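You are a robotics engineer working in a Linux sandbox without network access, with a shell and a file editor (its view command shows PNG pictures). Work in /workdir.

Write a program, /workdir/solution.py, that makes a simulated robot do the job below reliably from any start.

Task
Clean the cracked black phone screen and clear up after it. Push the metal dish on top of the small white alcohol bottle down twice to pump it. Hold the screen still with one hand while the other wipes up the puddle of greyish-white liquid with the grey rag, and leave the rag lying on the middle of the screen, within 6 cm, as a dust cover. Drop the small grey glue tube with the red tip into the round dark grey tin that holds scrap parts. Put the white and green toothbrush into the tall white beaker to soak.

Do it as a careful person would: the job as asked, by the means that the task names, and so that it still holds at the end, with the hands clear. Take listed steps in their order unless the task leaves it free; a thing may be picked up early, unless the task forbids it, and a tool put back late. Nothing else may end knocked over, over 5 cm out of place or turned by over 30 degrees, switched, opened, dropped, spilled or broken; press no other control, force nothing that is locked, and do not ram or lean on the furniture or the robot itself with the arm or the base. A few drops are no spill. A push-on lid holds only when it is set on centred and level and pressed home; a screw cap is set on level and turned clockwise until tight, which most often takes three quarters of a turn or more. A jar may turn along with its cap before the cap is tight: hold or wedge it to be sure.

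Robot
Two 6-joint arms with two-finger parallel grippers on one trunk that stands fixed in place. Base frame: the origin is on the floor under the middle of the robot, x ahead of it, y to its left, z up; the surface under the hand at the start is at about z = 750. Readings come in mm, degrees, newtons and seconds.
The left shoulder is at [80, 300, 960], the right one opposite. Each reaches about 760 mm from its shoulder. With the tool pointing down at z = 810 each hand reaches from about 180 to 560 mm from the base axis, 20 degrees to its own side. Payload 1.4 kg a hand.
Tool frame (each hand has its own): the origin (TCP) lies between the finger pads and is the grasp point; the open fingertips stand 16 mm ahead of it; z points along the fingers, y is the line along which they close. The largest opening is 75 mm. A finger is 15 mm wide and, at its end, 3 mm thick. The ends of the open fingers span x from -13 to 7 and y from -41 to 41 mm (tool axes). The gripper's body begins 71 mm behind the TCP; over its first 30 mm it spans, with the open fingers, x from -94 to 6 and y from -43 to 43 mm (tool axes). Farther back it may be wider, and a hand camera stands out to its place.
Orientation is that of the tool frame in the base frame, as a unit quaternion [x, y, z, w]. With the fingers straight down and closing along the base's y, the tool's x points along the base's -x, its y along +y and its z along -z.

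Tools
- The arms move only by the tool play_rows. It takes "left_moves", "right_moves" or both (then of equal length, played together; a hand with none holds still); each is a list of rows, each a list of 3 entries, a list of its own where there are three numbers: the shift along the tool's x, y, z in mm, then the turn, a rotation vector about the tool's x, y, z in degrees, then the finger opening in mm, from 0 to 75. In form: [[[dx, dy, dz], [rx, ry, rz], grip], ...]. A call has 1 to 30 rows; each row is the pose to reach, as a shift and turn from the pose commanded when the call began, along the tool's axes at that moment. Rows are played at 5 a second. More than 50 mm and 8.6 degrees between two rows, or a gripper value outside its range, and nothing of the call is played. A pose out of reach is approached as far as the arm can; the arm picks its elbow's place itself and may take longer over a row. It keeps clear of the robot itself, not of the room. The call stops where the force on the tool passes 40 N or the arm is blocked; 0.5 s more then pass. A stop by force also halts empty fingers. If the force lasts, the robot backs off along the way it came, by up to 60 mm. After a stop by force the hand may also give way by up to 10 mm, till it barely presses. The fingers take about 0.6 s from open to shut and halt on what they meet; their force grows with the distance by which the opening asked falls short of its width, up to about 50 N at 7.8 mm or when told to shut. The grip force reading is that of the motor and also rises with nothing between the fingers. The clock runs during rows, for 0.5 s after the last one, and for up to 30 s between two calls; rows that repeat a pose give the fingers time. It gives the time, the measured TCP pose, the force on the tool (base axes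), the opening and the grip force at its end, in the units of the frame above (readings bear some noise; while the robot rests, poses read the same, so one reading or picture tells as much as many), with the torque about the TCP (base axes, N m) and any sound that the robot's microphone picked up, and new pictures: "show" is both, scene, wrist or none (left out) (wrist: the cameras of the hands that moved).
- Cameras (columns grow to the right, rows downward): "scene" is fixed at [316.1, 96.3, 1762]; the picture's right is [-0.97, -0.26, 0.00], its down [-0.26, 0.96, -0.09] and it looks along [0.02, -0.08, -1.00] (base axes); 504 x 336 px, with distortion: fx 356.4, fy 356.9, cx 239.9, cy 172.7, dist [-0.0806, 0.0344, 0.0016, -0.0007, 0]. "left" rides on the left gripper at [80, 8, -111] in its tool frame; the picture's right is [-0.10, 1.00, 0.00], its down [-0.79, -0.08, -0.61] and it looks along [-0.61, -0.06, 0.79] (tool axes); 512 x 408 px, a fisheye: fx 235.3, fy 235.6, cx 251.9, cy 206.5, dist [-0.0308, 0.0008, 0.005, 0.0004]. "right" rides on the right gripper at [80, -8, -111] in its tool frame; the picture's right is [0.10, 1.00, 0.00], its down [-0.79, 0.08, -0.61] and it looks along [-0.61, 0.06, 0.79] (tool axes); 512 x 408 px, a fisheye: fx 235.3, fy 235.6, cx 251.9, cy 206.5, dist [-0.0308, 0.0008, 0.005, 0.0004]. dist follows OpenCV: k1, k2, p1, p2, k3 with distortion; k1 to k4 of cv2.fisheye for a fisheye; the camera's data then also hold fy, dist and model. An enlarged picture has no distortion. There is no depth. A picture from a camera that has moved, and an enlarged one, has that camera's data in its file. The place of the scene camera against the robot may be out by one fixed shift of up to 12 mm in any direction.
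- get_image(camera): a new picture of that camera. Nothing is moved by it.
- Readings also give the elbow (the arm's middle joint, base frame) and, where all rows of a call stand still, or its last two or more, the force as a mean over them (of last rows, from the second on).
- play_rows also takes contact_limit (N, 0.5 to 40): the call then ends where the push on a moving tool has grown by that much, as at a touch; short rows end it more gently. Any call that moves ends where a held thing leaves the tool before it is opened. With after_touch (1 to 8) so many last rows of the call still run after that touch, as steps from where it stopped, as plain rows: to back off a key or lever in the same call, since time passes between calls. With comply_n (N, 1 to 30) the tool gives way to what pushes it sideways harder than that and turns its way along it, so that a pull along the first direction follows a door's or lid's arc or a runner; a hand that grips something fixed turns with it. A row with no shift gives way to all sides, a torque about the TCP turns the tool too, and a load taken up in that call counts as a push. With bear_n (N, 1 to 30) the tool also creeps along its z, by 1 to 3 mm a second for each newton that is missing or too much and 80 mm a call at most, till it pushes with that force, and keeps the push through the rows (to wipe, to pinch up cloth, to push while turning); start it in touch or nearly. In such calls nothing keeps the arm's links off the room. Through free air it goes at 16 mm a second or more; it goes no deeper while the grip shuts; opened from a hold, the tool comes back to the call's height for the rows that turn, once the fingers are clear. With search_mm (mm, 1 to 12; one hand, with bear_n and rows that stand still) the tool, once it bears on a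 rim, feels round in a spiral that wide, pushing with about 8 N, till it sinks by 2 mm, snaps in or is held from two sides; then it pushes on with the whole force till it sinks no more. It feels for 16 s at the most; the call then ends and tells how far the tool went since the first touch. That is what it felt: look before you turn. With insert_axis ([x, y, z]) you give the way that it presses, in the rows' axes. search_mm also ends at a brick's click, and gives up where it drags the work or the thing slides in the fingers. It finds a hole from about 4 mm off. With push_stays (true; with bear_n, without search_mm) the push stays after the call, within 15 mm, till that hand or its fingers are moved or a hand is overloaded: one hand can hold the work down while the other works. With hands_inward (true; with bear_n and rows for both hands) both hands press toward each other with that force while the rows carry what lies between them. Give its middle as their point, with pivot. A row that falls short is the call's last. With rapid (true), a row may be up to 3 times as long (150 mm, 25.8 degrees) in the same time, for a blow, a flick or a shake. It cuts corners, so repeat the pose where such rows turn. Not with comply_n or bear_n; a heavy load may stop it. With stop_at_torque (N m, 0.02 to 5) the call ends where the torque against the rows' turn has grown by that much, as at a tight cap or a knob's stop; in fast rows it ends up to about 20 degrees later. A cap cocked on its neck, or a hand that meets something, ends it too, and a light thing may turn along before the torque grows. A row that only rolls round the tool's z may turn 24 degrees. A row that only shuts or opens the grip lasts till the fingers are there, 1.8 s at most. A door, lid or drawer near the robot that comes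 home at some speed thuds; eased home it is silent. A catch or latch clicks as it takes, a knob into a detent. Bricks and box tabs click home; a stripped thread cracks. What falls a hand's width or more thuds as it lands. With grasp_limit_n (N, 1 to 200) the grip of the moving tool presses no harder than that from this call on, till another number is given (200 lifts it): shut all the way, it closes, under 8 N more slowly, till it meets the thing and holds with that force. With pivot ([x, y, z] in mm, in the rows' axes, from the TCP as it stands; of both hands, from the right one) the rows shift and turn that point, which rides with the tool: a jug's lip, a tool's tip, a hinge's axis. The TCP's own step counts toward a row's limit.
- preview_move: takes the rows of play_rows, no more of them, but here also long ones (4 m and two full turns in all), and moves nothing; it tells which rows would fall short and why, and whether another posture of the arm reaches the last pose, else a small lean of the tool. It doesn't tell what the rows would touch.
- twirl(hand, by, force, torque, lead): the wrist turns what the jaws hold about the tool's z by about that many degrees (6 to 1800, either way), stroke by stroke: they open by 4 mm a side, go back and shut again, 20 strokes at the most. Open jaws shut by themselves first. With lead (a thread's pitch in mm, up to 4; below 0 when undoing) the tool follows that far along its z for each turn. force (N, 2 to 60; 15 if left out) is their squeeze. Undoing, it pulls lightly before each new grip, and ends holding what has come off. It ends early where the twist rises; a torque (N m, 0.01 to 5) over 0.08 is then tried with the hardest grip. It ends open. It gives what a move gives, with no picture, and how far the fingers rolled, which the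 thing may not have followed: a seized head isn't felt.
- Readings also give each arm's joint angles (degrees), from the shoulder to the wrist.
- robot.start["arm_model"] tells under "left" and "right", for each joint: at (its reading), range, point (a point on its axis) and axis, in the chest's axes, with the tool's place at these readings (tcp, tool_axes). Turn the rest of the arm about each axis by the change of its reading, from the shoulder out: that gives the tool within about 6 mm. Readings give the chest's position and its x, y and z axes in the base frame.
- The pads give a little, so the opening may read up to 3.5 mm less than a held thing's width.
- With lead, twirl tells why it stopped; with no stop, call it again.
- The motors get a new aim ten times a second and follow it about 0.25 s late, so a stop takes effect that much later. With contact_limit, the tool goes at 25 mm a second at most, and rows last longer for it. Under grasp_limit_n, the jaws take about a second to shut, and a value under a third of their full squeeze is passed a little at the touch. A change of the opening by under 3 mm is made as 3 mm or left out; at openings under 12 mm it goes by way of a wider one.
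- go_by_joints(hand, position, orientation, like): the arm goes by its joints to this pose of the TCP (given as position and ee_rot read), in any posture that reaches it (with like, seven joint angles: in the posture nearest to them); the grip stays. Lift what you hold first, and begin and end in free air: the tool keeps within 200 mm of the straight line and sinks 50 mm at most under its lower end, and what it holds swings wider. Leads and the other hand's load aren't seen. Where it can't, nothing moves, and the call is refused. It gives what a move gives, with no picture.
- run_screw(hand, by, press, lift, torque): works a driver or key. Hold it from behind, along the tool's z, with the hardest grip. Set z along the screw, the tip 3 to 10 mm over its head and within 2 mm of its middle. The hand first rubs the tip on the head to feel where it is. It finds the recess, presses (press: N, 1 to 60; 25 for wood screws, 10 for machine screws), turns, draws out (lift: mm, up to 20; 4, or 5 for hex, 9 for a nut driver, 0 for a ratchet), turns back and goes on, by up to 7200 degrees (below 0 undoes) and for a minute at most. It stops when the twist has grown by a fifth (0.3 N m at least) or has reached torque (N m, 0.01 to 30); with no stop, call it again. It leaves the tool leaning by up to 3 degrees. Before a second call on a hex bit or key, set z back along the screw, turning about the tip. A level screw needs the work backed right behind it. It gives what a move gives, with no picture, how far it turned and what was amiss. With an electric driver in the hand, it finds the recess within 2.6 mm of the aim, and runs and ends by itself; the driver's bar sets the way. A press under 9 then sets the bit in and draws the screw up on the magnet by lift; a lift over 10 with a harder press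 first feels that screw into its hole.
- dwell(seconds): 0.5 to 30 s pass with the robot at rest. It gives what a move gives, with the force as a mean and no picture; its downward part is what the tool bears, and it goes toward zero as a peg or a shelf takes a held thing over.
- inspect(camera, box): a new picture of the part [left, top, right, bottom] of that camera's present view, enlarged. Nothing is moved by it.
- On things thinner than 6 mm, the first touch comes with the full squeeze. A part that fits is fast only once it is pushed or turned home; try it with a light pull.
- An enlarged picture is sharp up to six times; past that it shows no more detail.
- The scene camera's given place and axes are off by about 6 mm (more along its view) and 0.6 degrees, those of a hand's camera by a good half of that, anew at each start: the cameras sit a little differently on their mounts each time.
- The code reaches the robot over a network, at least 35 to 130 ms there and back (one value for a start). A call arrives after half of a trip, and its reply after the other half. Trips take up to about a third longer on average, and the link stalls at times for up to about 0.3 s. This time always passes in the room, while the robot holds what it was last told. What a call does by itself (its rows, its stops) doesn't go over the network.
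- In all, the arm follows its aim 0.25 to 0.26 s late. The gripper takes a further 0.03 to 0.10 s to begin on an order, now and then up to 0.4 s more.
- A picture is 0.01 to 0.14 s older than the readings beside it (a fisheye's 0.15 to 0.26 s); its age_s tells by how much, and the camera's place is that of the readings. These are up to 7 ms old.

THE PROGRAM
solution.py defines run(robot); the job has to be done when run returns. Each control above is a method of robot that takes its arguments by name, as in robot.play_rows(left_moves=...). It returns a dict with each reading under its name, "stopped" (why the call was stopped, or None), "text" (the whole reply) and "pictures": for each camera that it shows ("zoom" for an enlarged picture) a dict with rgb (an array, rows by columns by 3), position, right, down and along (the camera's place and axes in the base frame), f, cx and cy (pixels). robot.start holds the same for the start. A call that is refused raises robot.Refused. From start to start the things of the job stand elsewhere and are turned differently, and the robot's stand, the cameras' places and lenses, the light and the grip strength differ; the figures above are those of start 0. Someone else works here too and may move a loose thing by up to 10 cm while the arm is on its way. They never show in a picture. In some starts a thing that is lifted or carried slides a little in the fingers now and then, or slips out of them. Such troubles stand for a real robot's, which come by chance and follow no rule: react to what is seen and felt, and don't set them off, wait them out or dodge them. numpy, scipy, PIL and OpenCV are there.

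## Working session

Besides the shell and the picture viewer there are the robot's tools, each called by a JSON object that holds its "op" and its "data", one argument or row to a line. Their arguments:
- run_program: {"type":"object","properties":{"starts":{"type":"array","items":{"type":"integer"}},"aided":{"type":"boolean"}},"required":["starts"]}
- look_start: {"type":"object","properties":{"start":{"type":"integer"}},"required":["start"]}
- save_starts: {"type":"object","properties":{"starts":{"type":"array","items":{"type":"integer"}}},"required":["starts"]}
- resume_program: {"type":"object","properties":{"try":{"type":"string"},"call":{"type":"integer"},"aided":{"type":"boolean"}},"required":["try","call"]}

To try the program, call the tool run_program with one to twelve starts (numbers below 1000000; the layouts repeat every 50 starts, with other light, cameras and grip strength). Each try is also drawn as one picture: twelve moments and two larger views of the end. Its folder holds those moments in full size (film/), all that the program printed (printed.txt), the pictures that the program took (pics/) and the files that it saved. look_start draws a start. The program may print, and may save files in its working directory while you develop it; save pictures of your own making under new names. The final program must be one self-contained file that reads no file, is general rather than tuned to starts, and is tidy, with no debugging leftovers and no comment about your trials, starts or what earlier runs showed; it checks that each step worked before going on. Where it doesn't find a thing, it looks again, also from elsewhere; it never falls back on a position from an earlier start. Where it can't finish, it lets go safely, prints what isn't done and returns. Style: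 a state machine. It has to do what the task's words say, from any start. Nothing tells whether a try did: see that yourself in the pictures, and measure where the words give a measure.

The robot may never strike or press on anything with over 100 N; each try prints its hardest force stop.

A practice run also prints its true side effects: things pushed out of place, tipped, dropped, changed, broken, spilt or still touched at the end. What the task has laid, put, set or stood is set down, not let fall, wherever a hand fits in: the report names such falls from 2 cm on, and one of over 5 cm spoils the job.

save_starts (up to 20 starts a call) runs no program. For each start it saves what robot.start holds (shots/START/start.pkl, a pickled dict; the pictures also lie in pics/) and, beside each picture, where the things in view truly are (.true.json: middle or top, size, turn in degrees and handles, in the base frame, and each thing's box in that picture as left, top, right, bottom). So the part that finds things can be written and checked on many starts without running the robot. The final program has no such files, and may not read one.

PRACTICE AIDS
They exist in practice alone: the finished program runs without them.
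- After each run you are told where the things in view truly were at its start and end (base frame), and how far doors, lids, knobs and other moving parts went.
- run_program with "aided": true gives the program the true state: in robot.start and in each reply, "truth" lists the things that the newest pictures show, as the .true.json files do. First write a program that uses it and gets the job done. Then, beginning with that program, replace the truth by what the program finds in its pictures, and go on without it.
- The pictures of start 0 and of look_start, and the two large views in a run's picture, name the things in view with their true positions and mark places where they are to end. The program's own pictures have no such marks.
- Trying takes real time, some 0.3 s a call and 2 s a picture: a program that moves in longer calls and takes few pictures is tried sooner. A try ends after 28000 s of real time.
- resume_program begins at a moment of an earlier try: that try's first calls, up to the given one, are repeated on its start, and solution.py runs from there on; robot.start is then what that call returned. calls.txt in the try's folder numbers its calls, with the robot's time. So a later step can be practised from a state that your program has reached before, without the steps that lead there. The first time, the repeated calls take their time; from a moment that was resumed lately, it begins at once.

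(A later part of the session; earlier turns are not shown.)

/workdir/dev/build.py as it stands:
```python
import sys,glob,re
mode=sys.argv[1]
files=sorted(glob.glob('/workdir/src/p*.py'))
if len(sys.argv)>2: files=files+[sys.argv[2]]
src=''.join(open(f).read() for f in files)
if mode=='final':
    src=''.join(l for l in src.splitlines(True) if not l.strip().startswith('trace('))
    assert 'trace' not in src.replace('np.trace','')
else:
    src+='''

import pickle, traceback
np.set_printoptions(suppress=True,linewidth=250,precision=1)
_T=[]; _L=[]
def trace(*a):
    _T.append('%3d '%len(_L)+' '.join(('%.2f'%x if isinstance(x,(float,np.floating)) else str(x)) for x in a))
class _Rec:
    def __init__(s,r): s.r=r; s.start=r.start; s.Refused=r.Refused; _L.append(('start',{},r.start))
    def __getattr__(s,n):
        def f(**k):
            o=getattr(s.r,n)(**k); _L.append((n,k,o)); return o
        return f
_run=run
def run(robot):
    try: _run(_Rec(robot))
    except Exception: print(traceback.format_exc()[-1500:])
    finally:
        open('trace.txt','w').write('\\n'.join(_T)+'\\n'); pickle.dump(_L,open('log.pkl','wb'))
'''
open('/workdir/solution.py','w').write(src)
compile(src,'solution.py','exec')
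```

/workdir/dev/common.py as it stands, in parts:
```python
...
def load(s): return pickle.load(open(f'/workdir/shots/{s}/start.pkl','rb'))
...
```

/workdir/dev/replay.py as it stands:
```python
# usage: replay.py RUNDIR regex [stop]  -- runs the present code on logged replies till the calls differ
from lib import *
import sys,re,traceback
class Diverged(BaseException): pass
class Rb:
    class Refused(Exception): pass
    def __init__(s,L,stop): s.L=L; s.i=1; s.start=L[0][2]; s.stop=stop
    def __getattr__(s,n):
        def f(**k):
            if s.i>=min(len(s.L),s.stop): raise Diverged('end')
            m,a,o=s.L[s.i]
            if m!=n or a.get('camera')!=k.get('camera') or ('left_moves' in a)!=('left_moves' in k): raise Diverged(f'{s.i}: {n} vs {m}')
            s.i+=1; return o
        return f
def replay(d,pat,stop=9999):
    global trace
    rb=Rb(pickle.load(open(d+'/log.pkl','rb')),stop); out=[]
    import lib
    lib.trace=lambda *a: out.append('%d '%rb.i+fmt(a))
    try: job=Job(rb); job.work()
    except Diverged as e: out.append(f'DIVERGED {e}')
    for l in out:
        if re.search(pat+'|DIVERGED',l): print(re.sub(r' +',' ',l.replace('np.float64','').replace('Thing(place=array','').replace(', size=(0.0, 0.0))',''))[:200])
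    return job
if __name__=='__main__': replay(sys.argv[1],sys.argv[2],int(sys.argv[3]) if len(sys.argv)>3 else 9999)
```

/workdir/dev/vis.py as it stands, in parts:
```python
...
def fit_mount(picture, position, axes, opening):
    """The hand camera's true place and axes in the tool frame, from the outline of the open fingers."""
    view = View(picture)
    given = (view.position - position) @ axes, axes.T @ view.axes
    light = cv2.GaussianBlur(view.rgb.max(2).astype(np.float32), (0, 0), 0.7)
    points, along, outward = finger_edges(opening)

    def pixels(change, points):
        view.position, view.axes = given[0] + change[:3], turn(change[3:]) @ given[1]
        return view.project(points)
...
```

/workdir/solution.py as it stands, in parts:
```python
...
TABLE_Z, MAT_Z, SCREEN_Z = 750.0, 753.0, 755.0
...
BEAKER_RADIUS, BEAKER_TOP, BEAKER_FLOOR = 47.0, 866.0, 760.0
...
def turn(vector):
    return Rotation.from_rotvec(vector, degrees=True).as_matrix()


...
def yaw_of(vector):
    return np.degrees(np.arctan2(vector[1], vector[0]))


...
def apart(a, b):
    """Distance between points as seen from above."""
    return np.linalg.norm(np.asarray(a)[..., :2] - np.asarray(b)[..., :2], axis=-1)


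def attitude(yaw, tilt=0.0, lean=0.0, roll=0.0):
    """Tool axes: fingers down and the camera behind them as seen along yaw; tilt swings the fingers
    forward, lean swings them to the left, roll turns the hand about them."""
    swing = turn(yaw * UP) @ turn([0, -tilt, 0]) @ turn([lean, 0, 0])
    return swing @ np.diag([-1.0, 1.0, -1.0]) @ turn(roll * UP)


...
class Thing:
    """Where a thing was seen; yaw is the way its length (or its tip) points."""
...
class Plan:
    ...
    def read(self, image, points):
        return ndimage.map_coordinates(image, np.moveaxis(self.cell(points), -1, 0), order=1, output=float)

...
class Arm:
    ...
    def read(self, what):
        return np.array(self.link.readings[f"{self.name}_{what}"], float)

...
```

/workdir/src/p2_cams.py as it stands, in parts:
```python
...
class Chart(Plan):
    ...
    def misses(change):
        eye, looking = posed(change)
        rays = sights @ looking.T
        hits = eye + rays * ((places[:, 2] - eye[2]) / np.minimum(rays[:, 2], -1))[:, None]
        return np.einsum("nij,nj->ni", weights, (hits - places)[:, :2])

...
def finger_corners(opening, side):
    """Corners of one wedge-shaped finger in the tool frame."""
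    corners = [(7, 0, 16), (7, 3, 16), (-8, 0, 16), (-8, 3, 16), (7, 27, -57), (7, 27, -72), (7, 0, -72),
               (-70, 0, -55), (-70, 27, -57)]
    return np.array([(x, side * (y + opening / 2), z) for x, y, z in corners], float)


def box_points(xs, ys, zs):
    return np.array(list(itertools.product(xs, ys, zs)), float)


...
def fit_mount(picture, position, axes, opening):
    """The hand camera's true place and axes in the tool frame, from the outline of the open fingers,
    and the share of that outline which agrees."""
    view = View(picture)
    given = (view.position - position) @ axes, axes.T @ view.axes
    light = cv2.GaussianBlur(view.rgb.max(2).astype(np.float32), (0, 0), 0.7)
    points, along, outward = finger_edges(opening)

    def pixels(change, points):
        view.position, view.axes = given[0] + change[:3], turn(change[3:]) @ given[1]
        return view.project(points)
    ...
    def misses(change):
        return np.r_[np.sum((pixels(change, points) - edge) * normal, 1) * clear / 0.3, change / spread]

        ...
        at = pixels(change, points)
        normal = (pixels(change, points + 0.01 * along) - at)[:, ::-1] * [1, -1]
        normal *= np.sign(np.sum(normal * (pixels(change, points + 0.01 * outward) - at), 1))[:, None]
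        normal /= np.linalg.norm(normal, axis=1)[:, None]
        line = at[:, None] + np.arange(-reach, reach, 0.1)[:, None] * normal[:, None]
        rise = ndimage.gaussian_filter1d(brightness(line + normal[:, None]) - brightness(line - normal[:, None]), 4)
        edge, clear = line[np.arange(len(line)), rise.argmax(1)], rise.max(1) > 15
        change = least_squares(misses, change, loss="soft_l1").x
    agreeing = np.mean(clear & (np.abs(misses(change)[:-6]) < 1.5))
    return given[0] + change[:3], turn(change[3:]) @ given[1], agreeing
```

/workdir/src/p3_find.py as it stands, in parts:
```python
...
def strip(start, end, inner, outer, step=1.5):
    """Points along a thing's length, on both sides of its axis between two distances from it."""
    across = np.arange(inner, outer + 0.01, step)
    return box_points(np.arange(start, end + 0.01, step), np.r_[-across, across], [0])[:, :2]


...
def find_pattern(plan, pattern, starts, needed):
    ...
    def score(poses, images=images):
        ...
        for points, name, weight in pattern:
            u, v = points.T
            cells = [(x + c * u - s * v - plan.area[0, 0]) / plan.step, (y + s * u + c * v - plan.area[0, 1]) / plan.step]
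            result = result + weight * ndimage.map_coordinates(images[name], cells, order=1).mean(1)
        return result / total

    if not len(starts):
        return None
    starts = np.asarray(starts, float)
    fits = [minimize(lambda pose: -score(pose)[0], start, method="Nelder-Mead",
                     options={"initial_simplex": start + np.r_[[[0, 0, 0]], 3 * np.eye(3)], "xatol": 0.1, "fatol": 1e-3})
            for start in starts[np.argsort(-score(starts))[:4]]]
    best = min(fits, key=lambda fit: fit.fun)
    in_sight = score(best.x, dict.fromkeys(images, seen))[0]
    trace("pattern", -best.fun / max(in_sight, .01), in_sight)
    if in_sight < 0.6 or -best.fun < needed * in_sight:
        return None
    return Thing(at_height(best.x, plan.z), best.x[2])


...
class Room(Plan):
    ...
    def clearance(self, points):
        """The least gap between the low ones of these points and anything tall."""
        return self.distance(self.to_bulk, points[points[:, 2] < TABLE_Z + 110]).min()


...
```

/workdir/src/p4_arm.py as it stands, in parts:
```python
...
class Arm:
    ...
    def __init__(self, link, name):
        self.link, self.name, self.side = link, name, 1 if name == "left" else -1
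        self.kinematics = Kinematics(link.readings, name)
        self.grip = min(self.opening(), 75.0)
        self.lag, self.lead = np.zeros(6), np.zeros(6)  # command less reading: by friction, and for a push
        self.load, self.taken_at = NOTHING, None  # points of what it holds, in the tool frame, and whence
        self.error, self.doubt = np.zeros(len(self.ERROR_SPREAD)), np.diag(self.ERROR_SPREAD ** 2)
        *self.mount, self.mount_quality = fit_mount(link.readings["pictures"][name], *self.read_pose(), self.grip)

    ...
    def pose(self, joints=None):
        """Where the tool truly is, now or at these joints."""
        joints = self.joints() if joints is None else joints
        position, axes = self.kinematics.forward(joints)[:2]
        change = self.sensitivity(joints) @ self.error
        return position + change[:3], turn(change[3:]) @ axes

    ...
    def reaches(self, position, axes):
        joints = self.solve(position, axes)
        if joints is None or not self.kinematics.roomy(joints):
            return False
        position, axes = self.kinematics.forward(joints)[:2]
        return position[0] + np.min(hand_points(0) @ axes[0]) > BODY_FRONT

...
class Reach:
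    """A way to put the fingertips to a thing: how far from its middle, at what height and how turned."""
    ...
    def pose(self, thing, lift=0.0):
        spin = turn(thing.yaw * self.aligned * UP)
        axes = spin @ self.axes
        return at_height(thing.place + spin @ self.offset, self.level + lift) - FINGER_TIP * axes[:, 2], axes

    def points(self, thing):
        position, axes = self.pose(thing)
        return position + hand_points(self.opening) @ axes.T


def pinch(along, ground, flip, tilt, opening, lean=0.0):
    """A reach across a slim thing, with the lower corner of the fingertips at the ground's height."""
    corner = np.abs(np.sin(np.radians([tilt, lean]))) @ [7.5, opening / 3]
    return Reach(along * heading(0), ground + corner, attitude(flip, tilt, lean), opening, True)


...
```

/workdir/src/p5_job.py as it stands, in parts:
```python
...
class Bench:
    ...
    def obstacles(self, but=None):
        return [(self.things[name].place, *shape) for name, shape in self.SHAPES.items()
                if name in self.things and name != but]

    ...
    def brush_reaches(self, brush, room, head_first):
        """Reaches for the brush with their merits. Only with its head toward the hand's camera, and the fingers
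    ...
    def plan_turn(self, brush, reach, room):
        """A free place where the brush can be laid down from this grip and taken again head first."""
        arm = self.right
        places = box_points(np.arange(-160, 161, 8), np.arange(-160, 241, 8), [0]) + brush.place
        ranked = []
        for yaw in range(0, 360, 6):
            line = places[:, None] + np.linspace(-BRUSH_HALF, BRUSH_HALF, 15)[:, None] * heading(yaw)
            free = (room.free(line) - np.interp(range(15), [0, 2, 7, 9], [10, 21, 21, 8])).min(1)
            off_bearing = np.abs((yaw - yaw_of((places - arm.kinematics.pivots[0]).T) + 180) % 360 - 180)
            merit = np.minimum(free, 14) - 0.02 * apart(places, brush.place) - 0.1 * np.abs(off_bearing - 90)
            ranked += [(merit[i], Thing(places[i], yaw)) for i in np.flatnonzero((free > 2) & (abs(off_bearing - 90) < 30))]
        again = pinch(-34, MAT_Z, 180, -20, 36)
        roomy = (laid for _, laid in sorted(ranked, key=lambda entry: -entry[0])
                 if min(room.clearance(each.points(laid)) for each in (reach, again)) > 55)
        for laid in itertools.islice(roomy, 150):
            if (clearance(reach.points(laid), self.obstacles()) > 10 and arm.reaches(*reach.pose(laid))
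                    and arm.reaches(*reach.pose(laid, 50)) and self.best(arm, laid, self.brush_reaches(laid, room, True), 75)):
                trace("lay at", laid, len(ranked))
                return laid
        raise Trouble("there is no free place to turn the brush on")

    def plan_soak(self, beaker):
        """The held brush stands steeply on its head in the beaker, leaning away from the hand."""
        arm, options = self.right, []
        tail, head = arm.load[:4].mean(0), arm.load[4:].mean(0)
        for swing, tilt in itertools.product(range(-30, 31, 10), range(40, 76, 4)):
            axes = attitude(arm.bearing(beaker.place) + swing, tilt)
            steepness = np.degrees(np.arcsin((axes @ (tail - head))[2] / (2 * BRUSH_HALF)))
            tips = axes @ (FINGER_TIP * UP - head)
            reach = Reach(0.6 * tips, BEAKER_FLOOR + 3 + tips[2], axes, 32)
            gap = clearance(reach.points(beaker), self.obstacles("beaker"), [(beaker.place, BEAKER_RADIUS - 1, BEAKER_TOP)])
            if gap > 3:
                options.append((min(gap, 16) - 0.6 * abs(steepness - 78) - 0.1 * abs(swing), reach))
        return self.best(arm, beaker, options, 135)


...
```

{"op": "run_program", "data": {
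  "starts": [23,26,5,13]
}}

```text
start 23: the program ran to its end; ended at 207 s after 110 calls; force stops 0; side effects: none; picture: runs/024_start23/film.png
truly, at the start (base frame, mm): alcohol dish middle [675.0, 25.0, 843.0], slid to -0.0 (shut 0.0, open 7.0); grey cleaning rag middle [333.0, -199.0, 767.0], its own corners [[302.0, -185.0, 762.0], [317.0, -173.0, 756.0], [308.0, -184.0, 756.0], [310.0, -199.0, 755.0]], 30% lying open; cracked phone screen middle [347.0, -87.0, 754.0], turned -93.0 degrees; small glue tube middle [342.0, 101.0, 754.0], turned 17.0 degrees; scrap tin middle [400.0, 185.0, 768.0], turned -90.0 degrees; cleaning brush middle [458.0, -224.0, 761.0], turned 45.0 degrees; waste water beaker middle [565.0, 20.0, 811.0], turned -90.0 degrees; cross precision screwdriver middle [437.0, -290.0, 759.0], turned 26.0 degrees; tweezer leaf middle [389.0, -279.0, 757.0], turned to -0.0 degrees (shut 0.0, open 3.0); flux syringe middle [430.0, -317.0, 759.0], turned 26.0 degrees; black tweezers middle [387.0, -282.0, 754.0], turned -132.0 degrees; flux brush middle [452.0, -294.0, 756.0], turned 26.0 degrees; steel probe middle [448.0, -274.0, 755.0], turned 18.0 degrees; nylon pry stick middle [452.0, -260.0, 754.0], turned 26.0 degrees; dead camera module middle [400.0, 202.0, 757.0], turned -90.0 degrees; dead camera module middle [408.0, 185.0, 757.0], turned -70.0 degrees
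truly, at the end (base frame, mm): alcohol dish middle [675.0, 25.0, 843.0], slid to -0.0 (shut 0.0, open 7.0); grey cleaning rag middle [333.0, -199.0, 767.0], its own corners [[302.0, -185.0, 762.0], [317.0, -173.0, 756.0], [308.0, -184.0, 756.0], [310.0, -199.0, 755.0]], 30% lying open; cracked phone screen middle [347.0, -87.0, 754.0], turned -93.0 degrees; small glue tube middle [342.0, 101.0, 754.0], turned 17.0 degrees; scrap tin middle [400.0, 185.0, 768.0], turned -90.0 degrees; cleaning brush middle [568.0, 24.0, 819.0], turned -144.0 degrees; waste water beaker middle [565.0, 20.0, 811.0], turned -90.0 degrees; microscope head middle [467.0, 470.0, 961.0], slid to 30.0 (shut 0.0, open 30.0); focus knob middle [522.0, 438.0, 962.0], turned to 269.8 degrees (shut 0.0, open 270.0); heat switch middle [350.0, -475.0, 811.0], turned to -9.0 degrees (shut -9.0, open 9.0); vacuum switch middle [350.0, -505.0, 811.0], turned to -9.0 degrees (shut -9.0, open 9.0); tweezer leaf middle [389.0, -279.0, 757.0], turned to -0.0 degrees (shut 0.0, open 3.0); cross precision screwdriver middle [437.0, -290.0, 759.0], turned 26.0 degrees; flux syringe middle [430.0, -317.0, 759.0], turned 26.0 degrees; black tweezers middle [387.0, -282.0, 754.0], turned -132.0 degrees; flux brush middle [452.0, -294.0, 756.0], turned 26.0 degrees
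truly, parts that move: alcohol dish slides from 0 (shut) to 7 (open) mm: -0 at the start, -0 to -0 on the way, -0 at the end; tweezer leaf turns from 0 (shut) to 3 (open) degrees: -0 at the start, -0 to -0 on the way, -0 at the end; heat switch turns from -9 (shut) to 9 (open) degrees: -9 at the start, -9 to -9 on the way, -9 at the end; microscope head slides from 0 (shut) to 30 (open) mm: 30 at the start, 30 to 30 on the way, 30 at the end; focus knob turns from 0 (shut) to 270 (open) degrees: 269.8 at the start, 269.8 to 269.8 on the way, 269.8 at the end; vacuum switch turns from -9 (shut) to 9 (open) degrees: -9 at the start, -9 to -9 on the way, -9 at the end
The job is done.

start 26: the program ran to its end; ended at 208 s after 125 calls; force stops 0; side effects: lens plate was pushed out of place; picture: runs/024_start26/film.png
truly, at the start (base frame, mm): alcohol dish middle [675.0, 75.0, 843.0], slid to -0.0 (shut 0.0, open 7.0); grey cleaning rag middle [333.0, -149.0, 767.0], its own corners [[302.0, -135.0, 762.0], [317.0, -123.0, 756.0], [308.0, -134.0, 756.0], [310.0, -149.0, 755.0]], 30% lying open; cracked phone screen middle [347.0, -37.0, 754.0], turned -93.0 degrees; small glue tube middle [380.0, 168.0, 754.0], turned 176.0 degrees; scrap tin middle [400.0, 235.0, 768.0], turned -90.0 degrees; cleaning brush middle [458.0, -174.0, 761.0], turned 45.0 degrees; waste water beaker middle [565.0, 70.0, 811.0], turned -90.0 degrees; flux syringe middle [430.0, -267.0, 759.0], turned 26.0 degrees; cross precision screwdriver middle [437.0, -240.0, 759.0], turned 26.0 degrees; dead camera module middle [400.0, 252.0, 757.0], turned -90.0 degrees; tweezer leaf middle [389.0, -229.0, 757.0], turned to -0.0 degrees (shut 0.0, open 3.0);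 flux brush middle [452.0, -244.0, 756.0], turned 26.0 degrees; dead camera module middle [408.0, 235.0, 757.0], turned -70.0 degrees; black tweezers middle [387.0, -232.0, 754.0], turned -132.0 degrees; heat switch middle [350.0, -425.0, 811.0], turned to -9.0 degrees (shut -9.0, open 9.0); steel probe middle [448.0, -224.0, 755.0], turned 18.0 degrees
truly, at the end (base frame, mm): alcohol dish middle [675.0, 75.0, 843.0], slid to -0.0 (shut 0.0, open 7.0); grey cleaning rag middle [333.0, -149.0, 767.0], its own corners [[302.0, -135.0, 762.0], [317.0, -123.0, 756.0], [308.0, -134.0, 756.0], [310.0, -149.0, 755.0]], 30% lying open; cracked phone screen middle [347.0, -37.0, 754.0], turned -93.0 degrees; small glue tube middle [380.0, 168.0, 754.0], turned 176.0 degrees; scrap tin middle [400.0, 235.0, 768.0], turned -90.0 degrees; cleaning brush middle [570.0, 72.0, 819.0], turned -145.0 degrees; waste water beaker middle [565.0, 70.0, 811.0], turned -90.0 degrees; microscope head middle [467.0, 520.0, 961.0], slid to 30.0 (shut 0.0, open 30.0); heat switch middle [350.0, -425.0, 811.0], turned to -9.0 degrees (shut -9.0, open 9.0); focus knob middle [522.0, 488.0, 962.0], turned to 269.8 degrees (shut 0.0, open 270.0); vacuum switch middle [350.0, -455.0, 811.0], turned to -9.0 degrees (shut -9.0, open 9.0); tweezer leaf middle [389.0, -229.0, 757.0], turned to -0.0 degrees (shut 0.0, open 3.0); cross precision screwdriver middle [437.0, -240.0, 759.0], turned 26.0 degrees; flux syringe middle [430.0, -267.0, 759.0], turned 26.0 degrees; dead camera module middle [400.0, 252.0, 757.0], turned -90.0 degrees; black tweezers middle [387.0, -232.0, 754.0], turned -132.0 degrees
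truly, parts that move: alcohol dish slides from 0 (shut) to 7 (open) mm: -0 at the start, -0 to -0 on the way, -0 at the end; tweezer leaf turns from 0 (shut) to 3 (open) degrees: -0 at the start, -0 to -0 on the way, -0 at the end; heat switch turns from -9 (shut) to 9 (open) degrees: -9 at the start, -9 to -9 on the way, -9 at the end; vacuum switch turns from -9 (shut) to 9 (open) degrees: -9 at the start, -9 to -9 on the way, -9 at the end; microscope head slides from 0 (shut) to 30 (open) mm: 30 at the start, 30 to 30 on the way, 30 at the end; focus knob turns from 0 (shut) to 270 (open) degrees: 269.8 at the start, 269.8 to 269.8 on the way, 269.8 at the end
The job is done.

start 5: the program ran to its end; ended at 113 s after 86 calls; force stops 0; side effects: glue string was pushed out of place; picture: runs/024_start5/film.png
truly, at the start (base frame, mm): alcohol dish middle [625.0, 125.0, 843.0], slid to -0.0 (shut 0.0, open 7.0); grey cleaning rag middle [283.0, -99.0, 767.0], its own corners [[252.0, -85.0, 762.0], [267.0, -73.0, 756.0], [258.0, -84.0, 756.0], [260.0, -99.0, 755.0]], 30% lying open; cracked phone screen middle [297.0, 13.0, 754.0], turned -93.0 degrees; small glue tube middle [275.0, 238.0, 754.0], turned -64.0 degrees; scrap tin middle [350.0, 285.0, 768.0], turned -90.0 degrees; cleaning brush middle [408.0, -124.0, 761.0], turned 45.0 degrees; waste water beaker middle [515.0, 120.0, 811.0], turned -90.0 degrees; dead camera module middle [358.0, 285.0, 757.0], turned -70.0 degrees; dead camera module middle [350.0, 302.0, 757.0], turned -90.0 degrees; dead camera module middle [350.0, 268.0, 757.0], turned -50.0 degrees; heat switch middle [300.0, -375.0, 811.0], turned to -9.0 degrees (shut -9.0, open 9.0); flux syringe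 middle [380.0, -217.0, 759.0], turned 26.0 degrees; double wipe sachet middle [438.0, 231.0, 751.0], turned -74.0 degrees; star precision screwdriver middle [500.0, -295.0, 755.0], turned -6.0 degrees; flip phone lid middle [496.0, 282.0, 764.0], turned to -0.0 degrees (shut 0.0, open 160.0); flat precision screwdriver middle [505.0, -322.0, 755.0], turned 3.0 degrees
truly, at the end (base frame, mm): alcohol dish middle [625.0, 125.0, 843.0], slid to -0.0 (shut 0.0, open 7.0); grey cleaning rag middle [283.0, -99.0, 767.0], its own corners [[252.0, -85.0, 762.0], [267.0, -73.0, 756.0], [258.0, -84.0, 756.0], [260.0, -99.0, 755.0]], 30% lying open; cracked phone screen middle [297.0, 13.0, 754.0], turned -93.0 degrees; small glue tube middle [275.0, 238.0, 754.0], turned -64.0 degrees; scrap tin middle [350.0, 285.0, 768.0], turned -90.0 degrees; cleaning brush middle [501.0, 72.0, 761.0], turned -15.0 degrees; waste water beaker middle [515.0, 120.0, 811.0], turned -90.0 degrees; heat switch middle [300.0, -375.0, 811.0], turned to -9.0 degrees (shut -9.0, open 9.0); vacuum switch middle [300.0, -405.0, 811.0], turned to -9.0 degrees (shut -9.0, open 9.0); microscope head middle [417.0, 570.0, 961.0], slid to 30.0 (shut 0.0, open 30.0); focus knob middle [472.0, 538.0, 962.0], turned to 269.8 degrees (shut 0.0, open 270.0); dead camera module middle [350.0, 302.0, 757.0], turned -90.0 degrees; dead camera module middle [358.0, 285.0, 757.0], turned -70.0 degrees; heated screen separator middle [362.0, -455.0, 790.0], turned -90.0 degrees; dead camera module middle [350.0, 268.0, 757.0], turned -50.0 degrees; temperature dial middle [299.0, -525.0, 818.0], turned to -0.0 degrees (shut 0.0, open 270.0)
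truly, parts that move: alcohol dish slides from 0 (shut) to 7 (open) mm: -0 at the start, -0 to -0 on the way, -0 at the end; heat switch turns from -9 (shut) to 9 (open) degrees: -9 at the start, -9 to -9 on the way, -9 at the end; flip phone lid turns from 0 (shut) to 160 (open) degrees: -0 at the start, -0 to -0 on the way, -0 at the end; vacuum switch turns from -9 (shut) to 9 (open) degrees: -9 at the start, -9 to -9 on the way, -9 at the end; tweezer leaf turns from 0 (shut) to 3 (open) degrees: -0 at the start, -0 to -0 on the way, -0 at the end; microscope head slides from 0 (shut) to 30 (open) mm: 30 at the start, 30 to 30 on the way, 30 at the end; focus knob turns from 0 (shut) to 270 (open) degrees: 269.8 at the start, 269.8 to 269.8 on the way, 269.8 at the end; temperature dial turns from 0 (shut) to 270 (open) degrees: -0 at the start, -0 to -0 on the way, -0 at the end
Not done: put the toothbrush into the beaker (the right hand has no room at the brush).

start 13: the program ran to its end; ended at 201 s after 115 calls; force stops 0; side effects: none; picture: runs/024_start13/film.png
truly, at the start (base frame, mm): alcohol dish middle [725.0, 75.0, 843.0], slid to -0.0 (shut 0.0, open 7.0); grey cleaning rag middle [383.0, -149.0, 767.0], its own corners [[352.0, -135.0, 762.0], [367.0, -123.0, 756.0], [358.0, -134.0, 756.0], [360.0, -149.0, 755.0]], 30% lying open; cracked phone screen middle [397.0, -37.0, 754.0], turned -93.0 degrees; small glue tube middle [381.0, 225.0, 754.0], turned -114.0 degrees; scrap tin middle [450.0, 235.0, 768.0], turned -90.0 degrees; cleaning brush middle [508.0, -174.0, 761.0], turned 45.0 degrees; waste water beaker middle [615.0, 70.0, 811.0], turned -90.0 degrees; heat switch middle [400.0, -425.0, 811.0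], turned to -9.0 degrees (shut -9.0, open 9.0); dead camera module middle [450.0, 252.0, 757.0], turned -90.0 degrees; tweezer leaf middle [439.0, -229.0, 757.0], turned to -0.0 degrees (shut 0.0, open 3.0); flux syringe middle [480.0, -267.0, 759.0], turned 26.0 degrees; cross precision screwdriver middle [487.0, -240.0, 759.0], turned 26.0 degrees; dead camera module middle [458.0, 235.0, 757.0], turned -70.0 degrees; black tweezers middle [437.0, -232.0, 754.0], turned -132.0 degrees; dead camera module middle [450.0, 218.0, 757.0], turned -50.0 degrees; flux brush middle [502.0, -244.0, 756.0], turned 26.0 degrees
truly, at the end (base frame, mm): alcohol dish middle [725.0, 75.0, 843.0], slid to -0.0 (shut 0.0, open 7.0); grey cleaning rag middle [383.0, -149.0, 767.0], its own corners [[352.0, -135.0, 762.0], [367.0, -122.0, 756.0], [358.0, -134.0, 756.0], [360.0, -149.0, 755.0]], 30% lying open; cracked phone screen middle [397.0, -37.0, 754.0], turned -93.0 degrees; small glue tube middle [381.0, 225.0, 754.0], turned -114.0 degrees; scrap tin middle [450.0, 235.0, 768.0], turned -90.0 degrees; cleaning brush middle [618.0, 75.0, 819.0], turned -148.0 degrees; waste water beaker middle [615.0, 70.0, 811.0], turned -90.0 degrees; heat switch middle [400.0, -425.0, 811.0], turned to -9.0 degrees (shut -9.0, open 9.0); vacuum switch middle [400.0, -455.0, 811.0], turned to -9.0 degrees (shut -9.0, open 9.0); microscope head middle [517.0, 520.0, 961.0], slid to 30.0 (shut 0.0, open 30.0); focus knob middle [572.0, 488.0, 962.0], turned to 269.8 degrees (shut 0.0, open 270.0); tweezer leaf middle [439.0, -229.0, 757.0], turned to -0.0 degrees (shut 0.0, open 3.0); cross precision screwdriver middle [487.0, -240.0, 759.0], turned 26.0 degrees; flux syringe middle [480.0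, -267.0, 759.0], turned 26.0 degrees; black tweezers middle [437.0, -232.0, 754.0], turned -132.0 degrees; dead camera module middle [450.0, 252.0, 757.0], turned -90.0 degrees
truly, parts that move: alcohol dish slides from 0 (shut) to 7 (open) mm: -0 at the start, -0 to -0 on the way, -0 at the end; heat switch turns from -9 (shut) to 9 (open) degrees: -9 at the start, -9 to -9 on the way, -9 at the end; tweezer leaf turns from 0 (shut) to 3 (open) degrees: -0 at the start, -0 to -0 on the way, -0 at the end; vacuum switch turns from -9 (shut) to 9 (open) degrees: -9 at the start, -9 to -9 on the way, -9 at the end; microscope head slides from 0 (shut) to 30 (open) mm: 30 at the start, 30 to 30 on the way, 30 at the end; focus knob turns from 0 (shut) to 270 (open) degrees: 269.8 at the start, 269.8 to 269.8 on the way, 269.8 at the end; temperature dial turns from 0 (shut) to 270 (open) degrees: -0 at the start, -0 to -0 on the way, -0 at the end
The job is done.
```

```bash
cd /workdir/dev; python3 build.py final; cd ..; wc solution.py; (python3 -m pyflakes solution.py || python3 -m flake8 --version || python3 -m ruff --version) 2>&1 | head; awk 'length>120 {print FILENAME":"FNR": "length}' solution.py | tr '\n' ' '; python3 - <<'E'
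import ast,re,collections
s=open('/workdir/solution.py').read(); t=ast.parse(s)
cnt=collections.Counter(re.findall(r'[A-Za-z_]\w*',s))
defs=set()
for n in ast.walk(t):
    if isinstance(n,(ast.FunctionDef,ast.ClassDef)): defs.add(n.name)
    elif isinstance(n,ast.Name) and isinstance(n.ctx,ast.Store): defs.add(n.id)
    elif isinstance(n,ast.Attribute) and isinstance(n.ctx,ast.Store): defs.add(n.attr)
    elif isinstance(n,ast.alias): defs.add(n.asname or n.name)
    elif isinstance(n,ast.arg): defs.add(n.arg)
print('\nonce:',[d for d in defs if cnt[d]==1])
for f in ast.walk(t):
    if isinstance(f,ast.FunctionDef):
        st={n.id for n in ast.walk(f) if isinstance(n,ast.Name) and isinstance(n.ctx,ast.Store)}|{a.arg for a in f.args.args}
        ld={n.id for n in ast.walk(f) if isinstance(n,ast.Name) and isinstance(n.ctx,ast.Load)}
        if st-ld-{'_','self'}: print(f.name,st-ld-{'_','self'})
E
grep -n "#" solution.py | cut -c1-170
```

```text
 1548  9173 77295 solution.py
python3.13: No module named pyflakes
python3.13: No module named flake8
python3.13: No module named ruff
solution.py:342: 126 solution.py:409: 123 solution.py:442: 122 solution.py:450: 121 solution.py:580: 122 solution.py:591: 121 solution.py:880: 123 solution.py:939: 125 solution.py:1180: 122 solution.py:1186: 125 solution.py:1211: 132 solution.py:1235: 124 solution.py:1241: 127 solution.py:1254: 124 solution.py:1384: 128 
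once: ['mount_quality']
23:BODY_FRONT = 160.0  # the least x at which a hand is clear of the robot's own body
24:LEFT_HAND_LIMIT = -130.0  # the least y at which the left hand can pick things up
31:JOINT_FRICTION = np.array([0.2, 0.7, 0.5, 0.4, 0.3, 0.35])  # by how much a joint trails its command
32:JOINT_STIFFNESS = np.array([80.0, 80.0, 80.0, 10.0, 10.0, 10.0])  # N m per radian
44:# ---------------------------------------------------------------------------------------- geometry
87:    sure: bool = True  # a hand's camera from afar may take something else for it
105:# ----------------------------------------------------------------------------------------- cameras
323:# ------------------------------------------------------------------------------------ the hand's shape
398:# ---------------------------------------------------------------------------------- finding things
412:# A pattern lists (points in the thing's own frame, the colour expected there, weight).
644:SIZES = {"screen": 90, "beaker": 60, "dish": 75, "tin": 50, "tube": 35, "brush": 75, "rag": 45}  # round their middles
647:# -------------------------------------------------------------------------------------------- arms
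722:        self.lag, self.lead = np.zeros(6), np.zeros(6)  # command less reading: by friction, and for a push
723:        self.load, self.taken_at = NOTHING, None  # points of what it holds, in the tool frame, and whence
727:    # -- where it is
787:    # -- moving
875:    # -- seeing
918:    aligned: bool = False  # offset and axes are given against the thing's yaw
943:# --------------------------------------------------------------------------------------- the bench
955:        self.puddle = np.zeros((0, 2))  # in the screen's frame
956:        self.aimed, self.shunned = None, []  # the pose last closed in on, and those at which a hand was hindered
958:    # -- seeing
1051:    # -- moving
1144:    # -- planning
1260:# ----------------------------------------------------------------------------------------- the job
1333:    # -- the pump
1344:                with suppress(Trouble):  # a stop here only tells that the dish is home
1353:    # -- the screen
1445:    # -- the tube
1476:    # -- the brush
1533:    # -- the end
```

```bash
cd /workdir; for n in 342 409 442 450 580 591 880 939 1180 1186 1211 1235 1241 1254 1384; do sed -n "${n}p" solution.py; done
```

```text
        points.append(box_points(np.linspace(back, 7, 5), np.outer([-1, 1], [opening / 2, opening / 2 + thick]).ravel(), [z]))
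    return np.r_[strip(-length + 6, length - 6, width, width, 3), strip(-width + 6, width - 6, length, length, 3)[:, ::-1]]
            cells = [(x + c * u - s * v - plan.area[0, 0]) / plan.step, (y + s * u + c * v - plan.area[0, 1]) / plan.step]
                     options={"initial_simplex": start + np.r_[[[0, 0, 0]], 3 * np.eye(3)], "xatol": 0.1, "fatol": 1e-3})
    solid = cv2.morphologyEx(np.uint8(with_folds), cv2.MORPH_OPEN, cv2.getStructuringElement(cv2.MORPH_ELLIPSE, (13, 13)))
            best, thickest = Thing(points.mean(0), yaw_of(np.linalg.eigh(np.cov(points[:, :2].T))[1][:, 1])), depth.max()
        parts = [finger_corners(self.opening(), side) for side in (-1, 1)] + [box_points([8, -94], [-50, 50], [-66, -200])]
    gaps += [np.maximum(np.abs(apart(points, place) - radius) - 2, points[:, 2] - top).min() for place, radius, top in rings]
        for along, flip, tilt, opening, lean in itertools.product((-24, -19, -14, -8, -2), (0, 180), (-10, 0, 10, 20, 30),
                awkward = 0.15 * abs(tilt) + 0.03 * (along + 8) ** 2 + 0.04 * (30 - opening) ** 2 + 0.55 * abs(lean - wanted)
            reaches = [(-0.008 * (along + 12) ** 2 - 0.005 * tilt ** 2 - abs(lean), pinch(along, MAT_Z + 2.5, flip, tilt, 32, lean))
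            ranked += [(merit[i], Thing(places[i], yaw)) for i in np.flatnonzero((free > 2) & (abs(off_bearing - 90) < 30))]
                    and arm.reaches(*reach.pose(laid, 50)) and self.best(arm, laid, self.brush_reaches(laid, room, True), 75)):
            gap = clearance(reach.points(beaker), self.obstacles("beaker"), [(beaker.place, BEAKER_RADIUS - 1, BEAKER_TOP)])
        return Reach(np.array([along, across, 0]), SCREEN_Z + height, attitude(-90, 0, 12), 0, True).pose(self.things["screen"])
```

```bash
cd /workdir/src; python3 - <<'E'
def sub(p,pairs):
    s=open(p).read()
    for a,b in pairs:
        assert s.count(a)==1,(p,a,s.count(a)); s=s.replace(a,b)
    open(p,'w').write(s)
sub('p2_cams.py',[
('''        points.append(box_points(np.linspace(back, 7, 5), np.outer([-1, 1], [opening / 2, opening / 2 + thick]).ravel(), [z]))
''','''        faces = np.outer([-1, 1], [opening / 2, opening / 2 + thick]).ravel()
        points.append(box_points(np.linspace(back, 7, 5), faces, [z]))
'''),
('''    """The hand camera's true place and axes in the tool frame, from the outline of the open fingers,
    and the share of that outline which agrees."""''','''    """The hand camera's true place and axes in the tool frame, from the outline of the open fingers."""'''),
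('''    agreeing = np.mean(clear & (np.abs(misses(change)[:-6]) < 1.5))
    return given[0] + change[:3], turn(change[3:]) @ given[1], agreeing
''','''    return given[0] + change[:3], turn(change[3:]) @ given[1]
''')])
sub('p3_find.py',[
('''    return np.r_[strip(-length + 6, length - 6, width, width, 3), strip(-width + 6, width - 6, length, length, 3)[:, ::-1]]
''','''    sides, ends = strip(-length + 6, length - 6, width, width, 3), strip(-width + 6, width - 6, length, length, 3)
    return np.r_[sides, ends[:, ::-1]]
'''),
('''            cells = [(x + c * u - s * v - plan.area[0, 0]) / plan.step, (y + s * u + c * v - plan.area[0, 1]) / plan.step]
''','''            cells = (np.array([x + c * u - s * v, y + s * u + c * v]) - plan.area[0, :, None, None]) / plan.step
'''),
('''    starts = np.asarray(starts, float)
    fits = [minimize(lambda pose: -score(pose)[0], start, method="Nelder-Mead",
                     options={"initial_simplex": start + np.r_[[[0, 0, 0]], 3 * np.eye(3)], "xatol": 0.1, "fatol": 1e-3})
''','''    starts, simplex = np.asarray(starts, float), 3 * np.eye(4, 3, -1)
    fits = [minimize(lambda pose: -score(pose)[0], start, method="Nelder-Mead",
                     options={"initial_simplex": start + simplex, "xatol": 0.1, "fatol": 1e-3})
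'''),
('''    solid = cv2.morphologyEx(np.uint8(with_folds), cv2.MORPH_OPEN, cv2.getStructuringElement(cv2.MORPH_ELLIPSE, (13, 13)))
    count, labels = cv2.connectedComponents(solid)
''','''    dot = cv2.getStructuringElement(cv2.MORPH_ELLIPSE, (13, 13))
    count, labels = cv2.connectedComponents(cv2.morphologyEx(np.uint8(with_folds), cv2.MORPH_OPEN, dot))
'''),
('''            best, thickest = Thing(points.mean(0), yaw_of(np.linalg.eigh(np.cov(points[:, :2].T))[1][:, 1])), depth.max()
''','''            longest = np.linalg.eigh(np.cov(points[:, :2].T))[1][:, 1]
            best, thickest = Thing(points.mean(0), yaw_of(longest)), depth.max()
''')])
sub('p4_arm.py',[
("        *self.mount, self.mount_quality = fit_mount(","        self.mount = fit_mount("),
('''        parts = [finger_corners(self.opening(), side) for side in (-1, 1)] + [box_points([8, -94], [-50, 50], [-66, -200])]
        for part in parts + [self.load] * (len(self.load) > 0):
''','''        fingers = [finger_corners(self.opening(), side) for side in (-1, 1)]
        for part in filter(len, fingers + [box_points([8, -94], [-50, 50], [-66, -200]), self.load]):
'''),
('''    gaps += [np.maximum(np.abs(apart(points, place) - radius) - 2, points[:, 2] - top).min() for place, radius, top in rings]
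''','''    gaps += [np.maximum(np.abs(apart(points, place) - radius) - 2, points[:, 2] - top).min()
             for place, radius, top in rings]
''')])
sub('p5_job.py',[
('''        for along, flip, tilt, opening, lean in itertools.product((-24, -19, -14, -8, -2), (0, 180), (-10, 0, 10, 20, 30),
                                                                  (30, 22, 15), (-10, 0, 10)):
''','''        grips = itertools.product((-24, -19, -14, -8, -2), (0, 180), (-10, 0, 10, 20, 30), (30, 22, 15), (-10, 0, 10))
        for along, flip, tilt, opening, lean in grips:
'''),
('''                awkward = 0.15 * abs(tilt) + 0.03 * (along + 8) ** 2 + 0.04 * (30 - opening) ** 2 + 0.55 * abs(lean - wanted)
                options.append((min(gap, 14) + min(gap, 2) - awkward, reach))
''','''                awkward = 0.15 * abs(tilt) + 0.03 * (along + 8) ** 2 + 0.04 * (30 - opening) ** 2
                options.append((min(gap, 14) + min(gap, 2) - awkward - 0.55 * abs(lean - wanted), reach))
'''),
('''            reaches = [(-0.008 * (along + 12) ** 2 - 0.005 * tilt ** 2 - abs(lean), pinch(along, MAT_Z + 2.5, flip, tilt, 32, lean))
                       for along, flip, tilt, lean in grips]
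''','''            reaches = [(-0.008 * (along + 12) ** 2 - 0.005 * tilt ** 2 - abs(lean),
                        pinch(along, MAT_Z + 2.5, flip, tilt, 32, lean)) for along, flip, tilt, lean in grips]
'''),
('''            off_bearing = np.abs((yaw - yaw_of((places - arm.kinematics.pivots[0]).T) + 180) % 360 - 180)
            merit = np.minimum(free, 14) - 0.02 * apart(places, brush.place) - 0.1 * np.abs(off_bearing - 90)
            ranked += [(merit[i], Thing(places[i], yaw)) for i in np.flatnonzero((free > 2) & (abs(off_bearing - 90) < 30))]
''','''            askew = np.abs(np.abs((yaw - yaw_of((places - arm.kinematics.pivots[0]).T) + 180) % 360 - 180) - 90)
            merit = np.minimum(free, 14) - 0.02 * apart(places, brush.place) - 0.1 * askew
            ranked += [(merit[i], Thing(places[i], yaw)) for i in np.flatnonzero((free > 2) & (askew < 30))]
'''),
('''            if (clearance(reach.points(laid), self.obstacles()) > 10 and arm.reaches(*reach.pose(laid))
                    and arm.reaches(*reach.pose(laid, 50)) and self.best(arm, laid, self.brush_reaches(laid, room, True), 75)):
''','''            if (clearance(reach.points(laid), self.obstacles()) > 10
                    and arm.reaches(*reach.pose(laid)) and arm.reaches(*reach.pose(laid, 50))
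                    and self.best(arm, laid, self.brush_reaches(laid, room, True), 75)):
'''),
('''        tail, head = arm.load[:4].mean(0), arm.load[4:].mean(0)
''','''        tail, head = arm.load[:4].mean(0), arm.load[4:].mean(0)
        wall = beaker.place, BEAKER_RADIUS - 1, BEAKER_TOP
'''),
('''self.obstacles("beaker"), [(beaker.place, BEAKER_RADIUS - 1, BEAKER_TOP)])''','''self.obstacles("beaker"), [wall])'''),
('''        return Reach(np.array([along, across, 0]), SCREEN_Z + height, attitude(-90, 0, 12), 0, True).pose(self.things["screen"])
''','''        reach = Reach(np.array([along, across, 0]), SCREEN_Z + height, attitude(-90, 0, 12), 0, True)
        return reach.pose(self.things["screen"])
''')])
E
cd ../dev; python3 build.py final; awk 'length>120 {print FILENAME":"FNR": "length}' ../solution.py; cp ../solution.py ../final_v1.py; python3 replay.py /workdir/runs/024_start13 'spot|lay at|TROUBLE' 45 | head -30; sed -n 1,46p /workdir/runs/024_start13/trace.txt | grep -E "spot|lay at" | cut -c1-120; python3 replay.py /workdir/runs/020_start27 'STATE|TROUBLE' | tr '\n' ';'
```

```text
10 spot screen ([385.9, -36.3, 755. ]), yaw=(86.97341973357496), sure=True)
10 spot screen ([386.4, -36.9, 755. ]), yaw=(86.81531078138039), sure=True)
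10 spot beaker ([606., 70., 866.]), yaw=0.0, sure=True)
10 spot dish ([714.8, 74. , 845. ]), yaw=0.0, sure=True)
10 spot tin ([440., 236., 785.]), yaw=0.0, sure=True)
10 spot tube ([371.2, 225.6, 754. ]), yaw=(66.24801854148072), sure=True)
10 spot brush ([ 496.3, -174.2, 762. ]), yaw=(45.65210898207219), sure=True)
10 spot rag ([ 371. , -147.7, 768. ]), yaw=(-177.43862403594431), sure=True)
DIVERGED 10: play_rows vs get_image
 10 spot screen Thing(place=array([385.9, -36.3, 755. ]), yaw=np.float64(86.97341973357496), sure=True)
 10 spot screen Thing(place=array([386.4, -36.9, 755. ]), yaw=np.float64(86.81531078138039), sure=True)
 10 spot beaker Thing(place=array([606.,  70., 866.]), yaw=0.0, sure=True)
 10 spot dish Thing(place=array([714.8,  74. , 845. ]), yaw=0.0, sure=True)
 10 spot tin Thing(place=array([440., 236., 785.]), yaw=0.0, sure=True)
 10 spot tube Thing(place=array([371.2, 225.6, 754. ]), yaw=np.float64(66.24801854148072), sure=True)
 10 spot brush Thing(place=array([ 496.3, -174.2,  762. ]), yaw=np.float64(45.65210898207219), sure=True)
 10 spot rag Thing(place=array([ 371. , -147.7,  768. ]), yaw=np.float64(-177.43862403594431), sure=True)
 17 spot beaker Thing(place=array([606.,  70., 866.]), yaw=0.0, sure=True)
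 17 spot brush Thing(place=array([ 496.2, -174.3,  762. ]), yaw=np.float64(45.62639717679966), sure=True)
 19 spot brush Thing(place=array([ 497.1, -176. ,  762. ]), yaw=np.float64(44.577491916946585), sure=True)
 21 spot brush Thing(place=array([ 497.2, -175.8,  762. ]), yaw=np.float64(44.44732780536341), sure=True)
The job is done.;1 STATE choose;1 STATE survey;10 STATE tick_off;10 STATE choose;10 STATE pump;23 STATE tick_off;23 STATE choose;23 STATE take_rag;31 STATE hold_screen;41 STATE wipe;64 STATE lay_rag;73 STATE tick_off;73 STATE choose;73 STATE take_tube;82 STATE drop_tube;92 STATE tick_off;92 STATE choose;92 STATE take_brush;100 STATE grip_brush;109 STATE turn_brush;116 STATE grip_brush;125 STATE soak_brush;144 STATE tick_off;144 STATE choose;144 STATE review;151 STATE tick_off;151 STATE choose;
```

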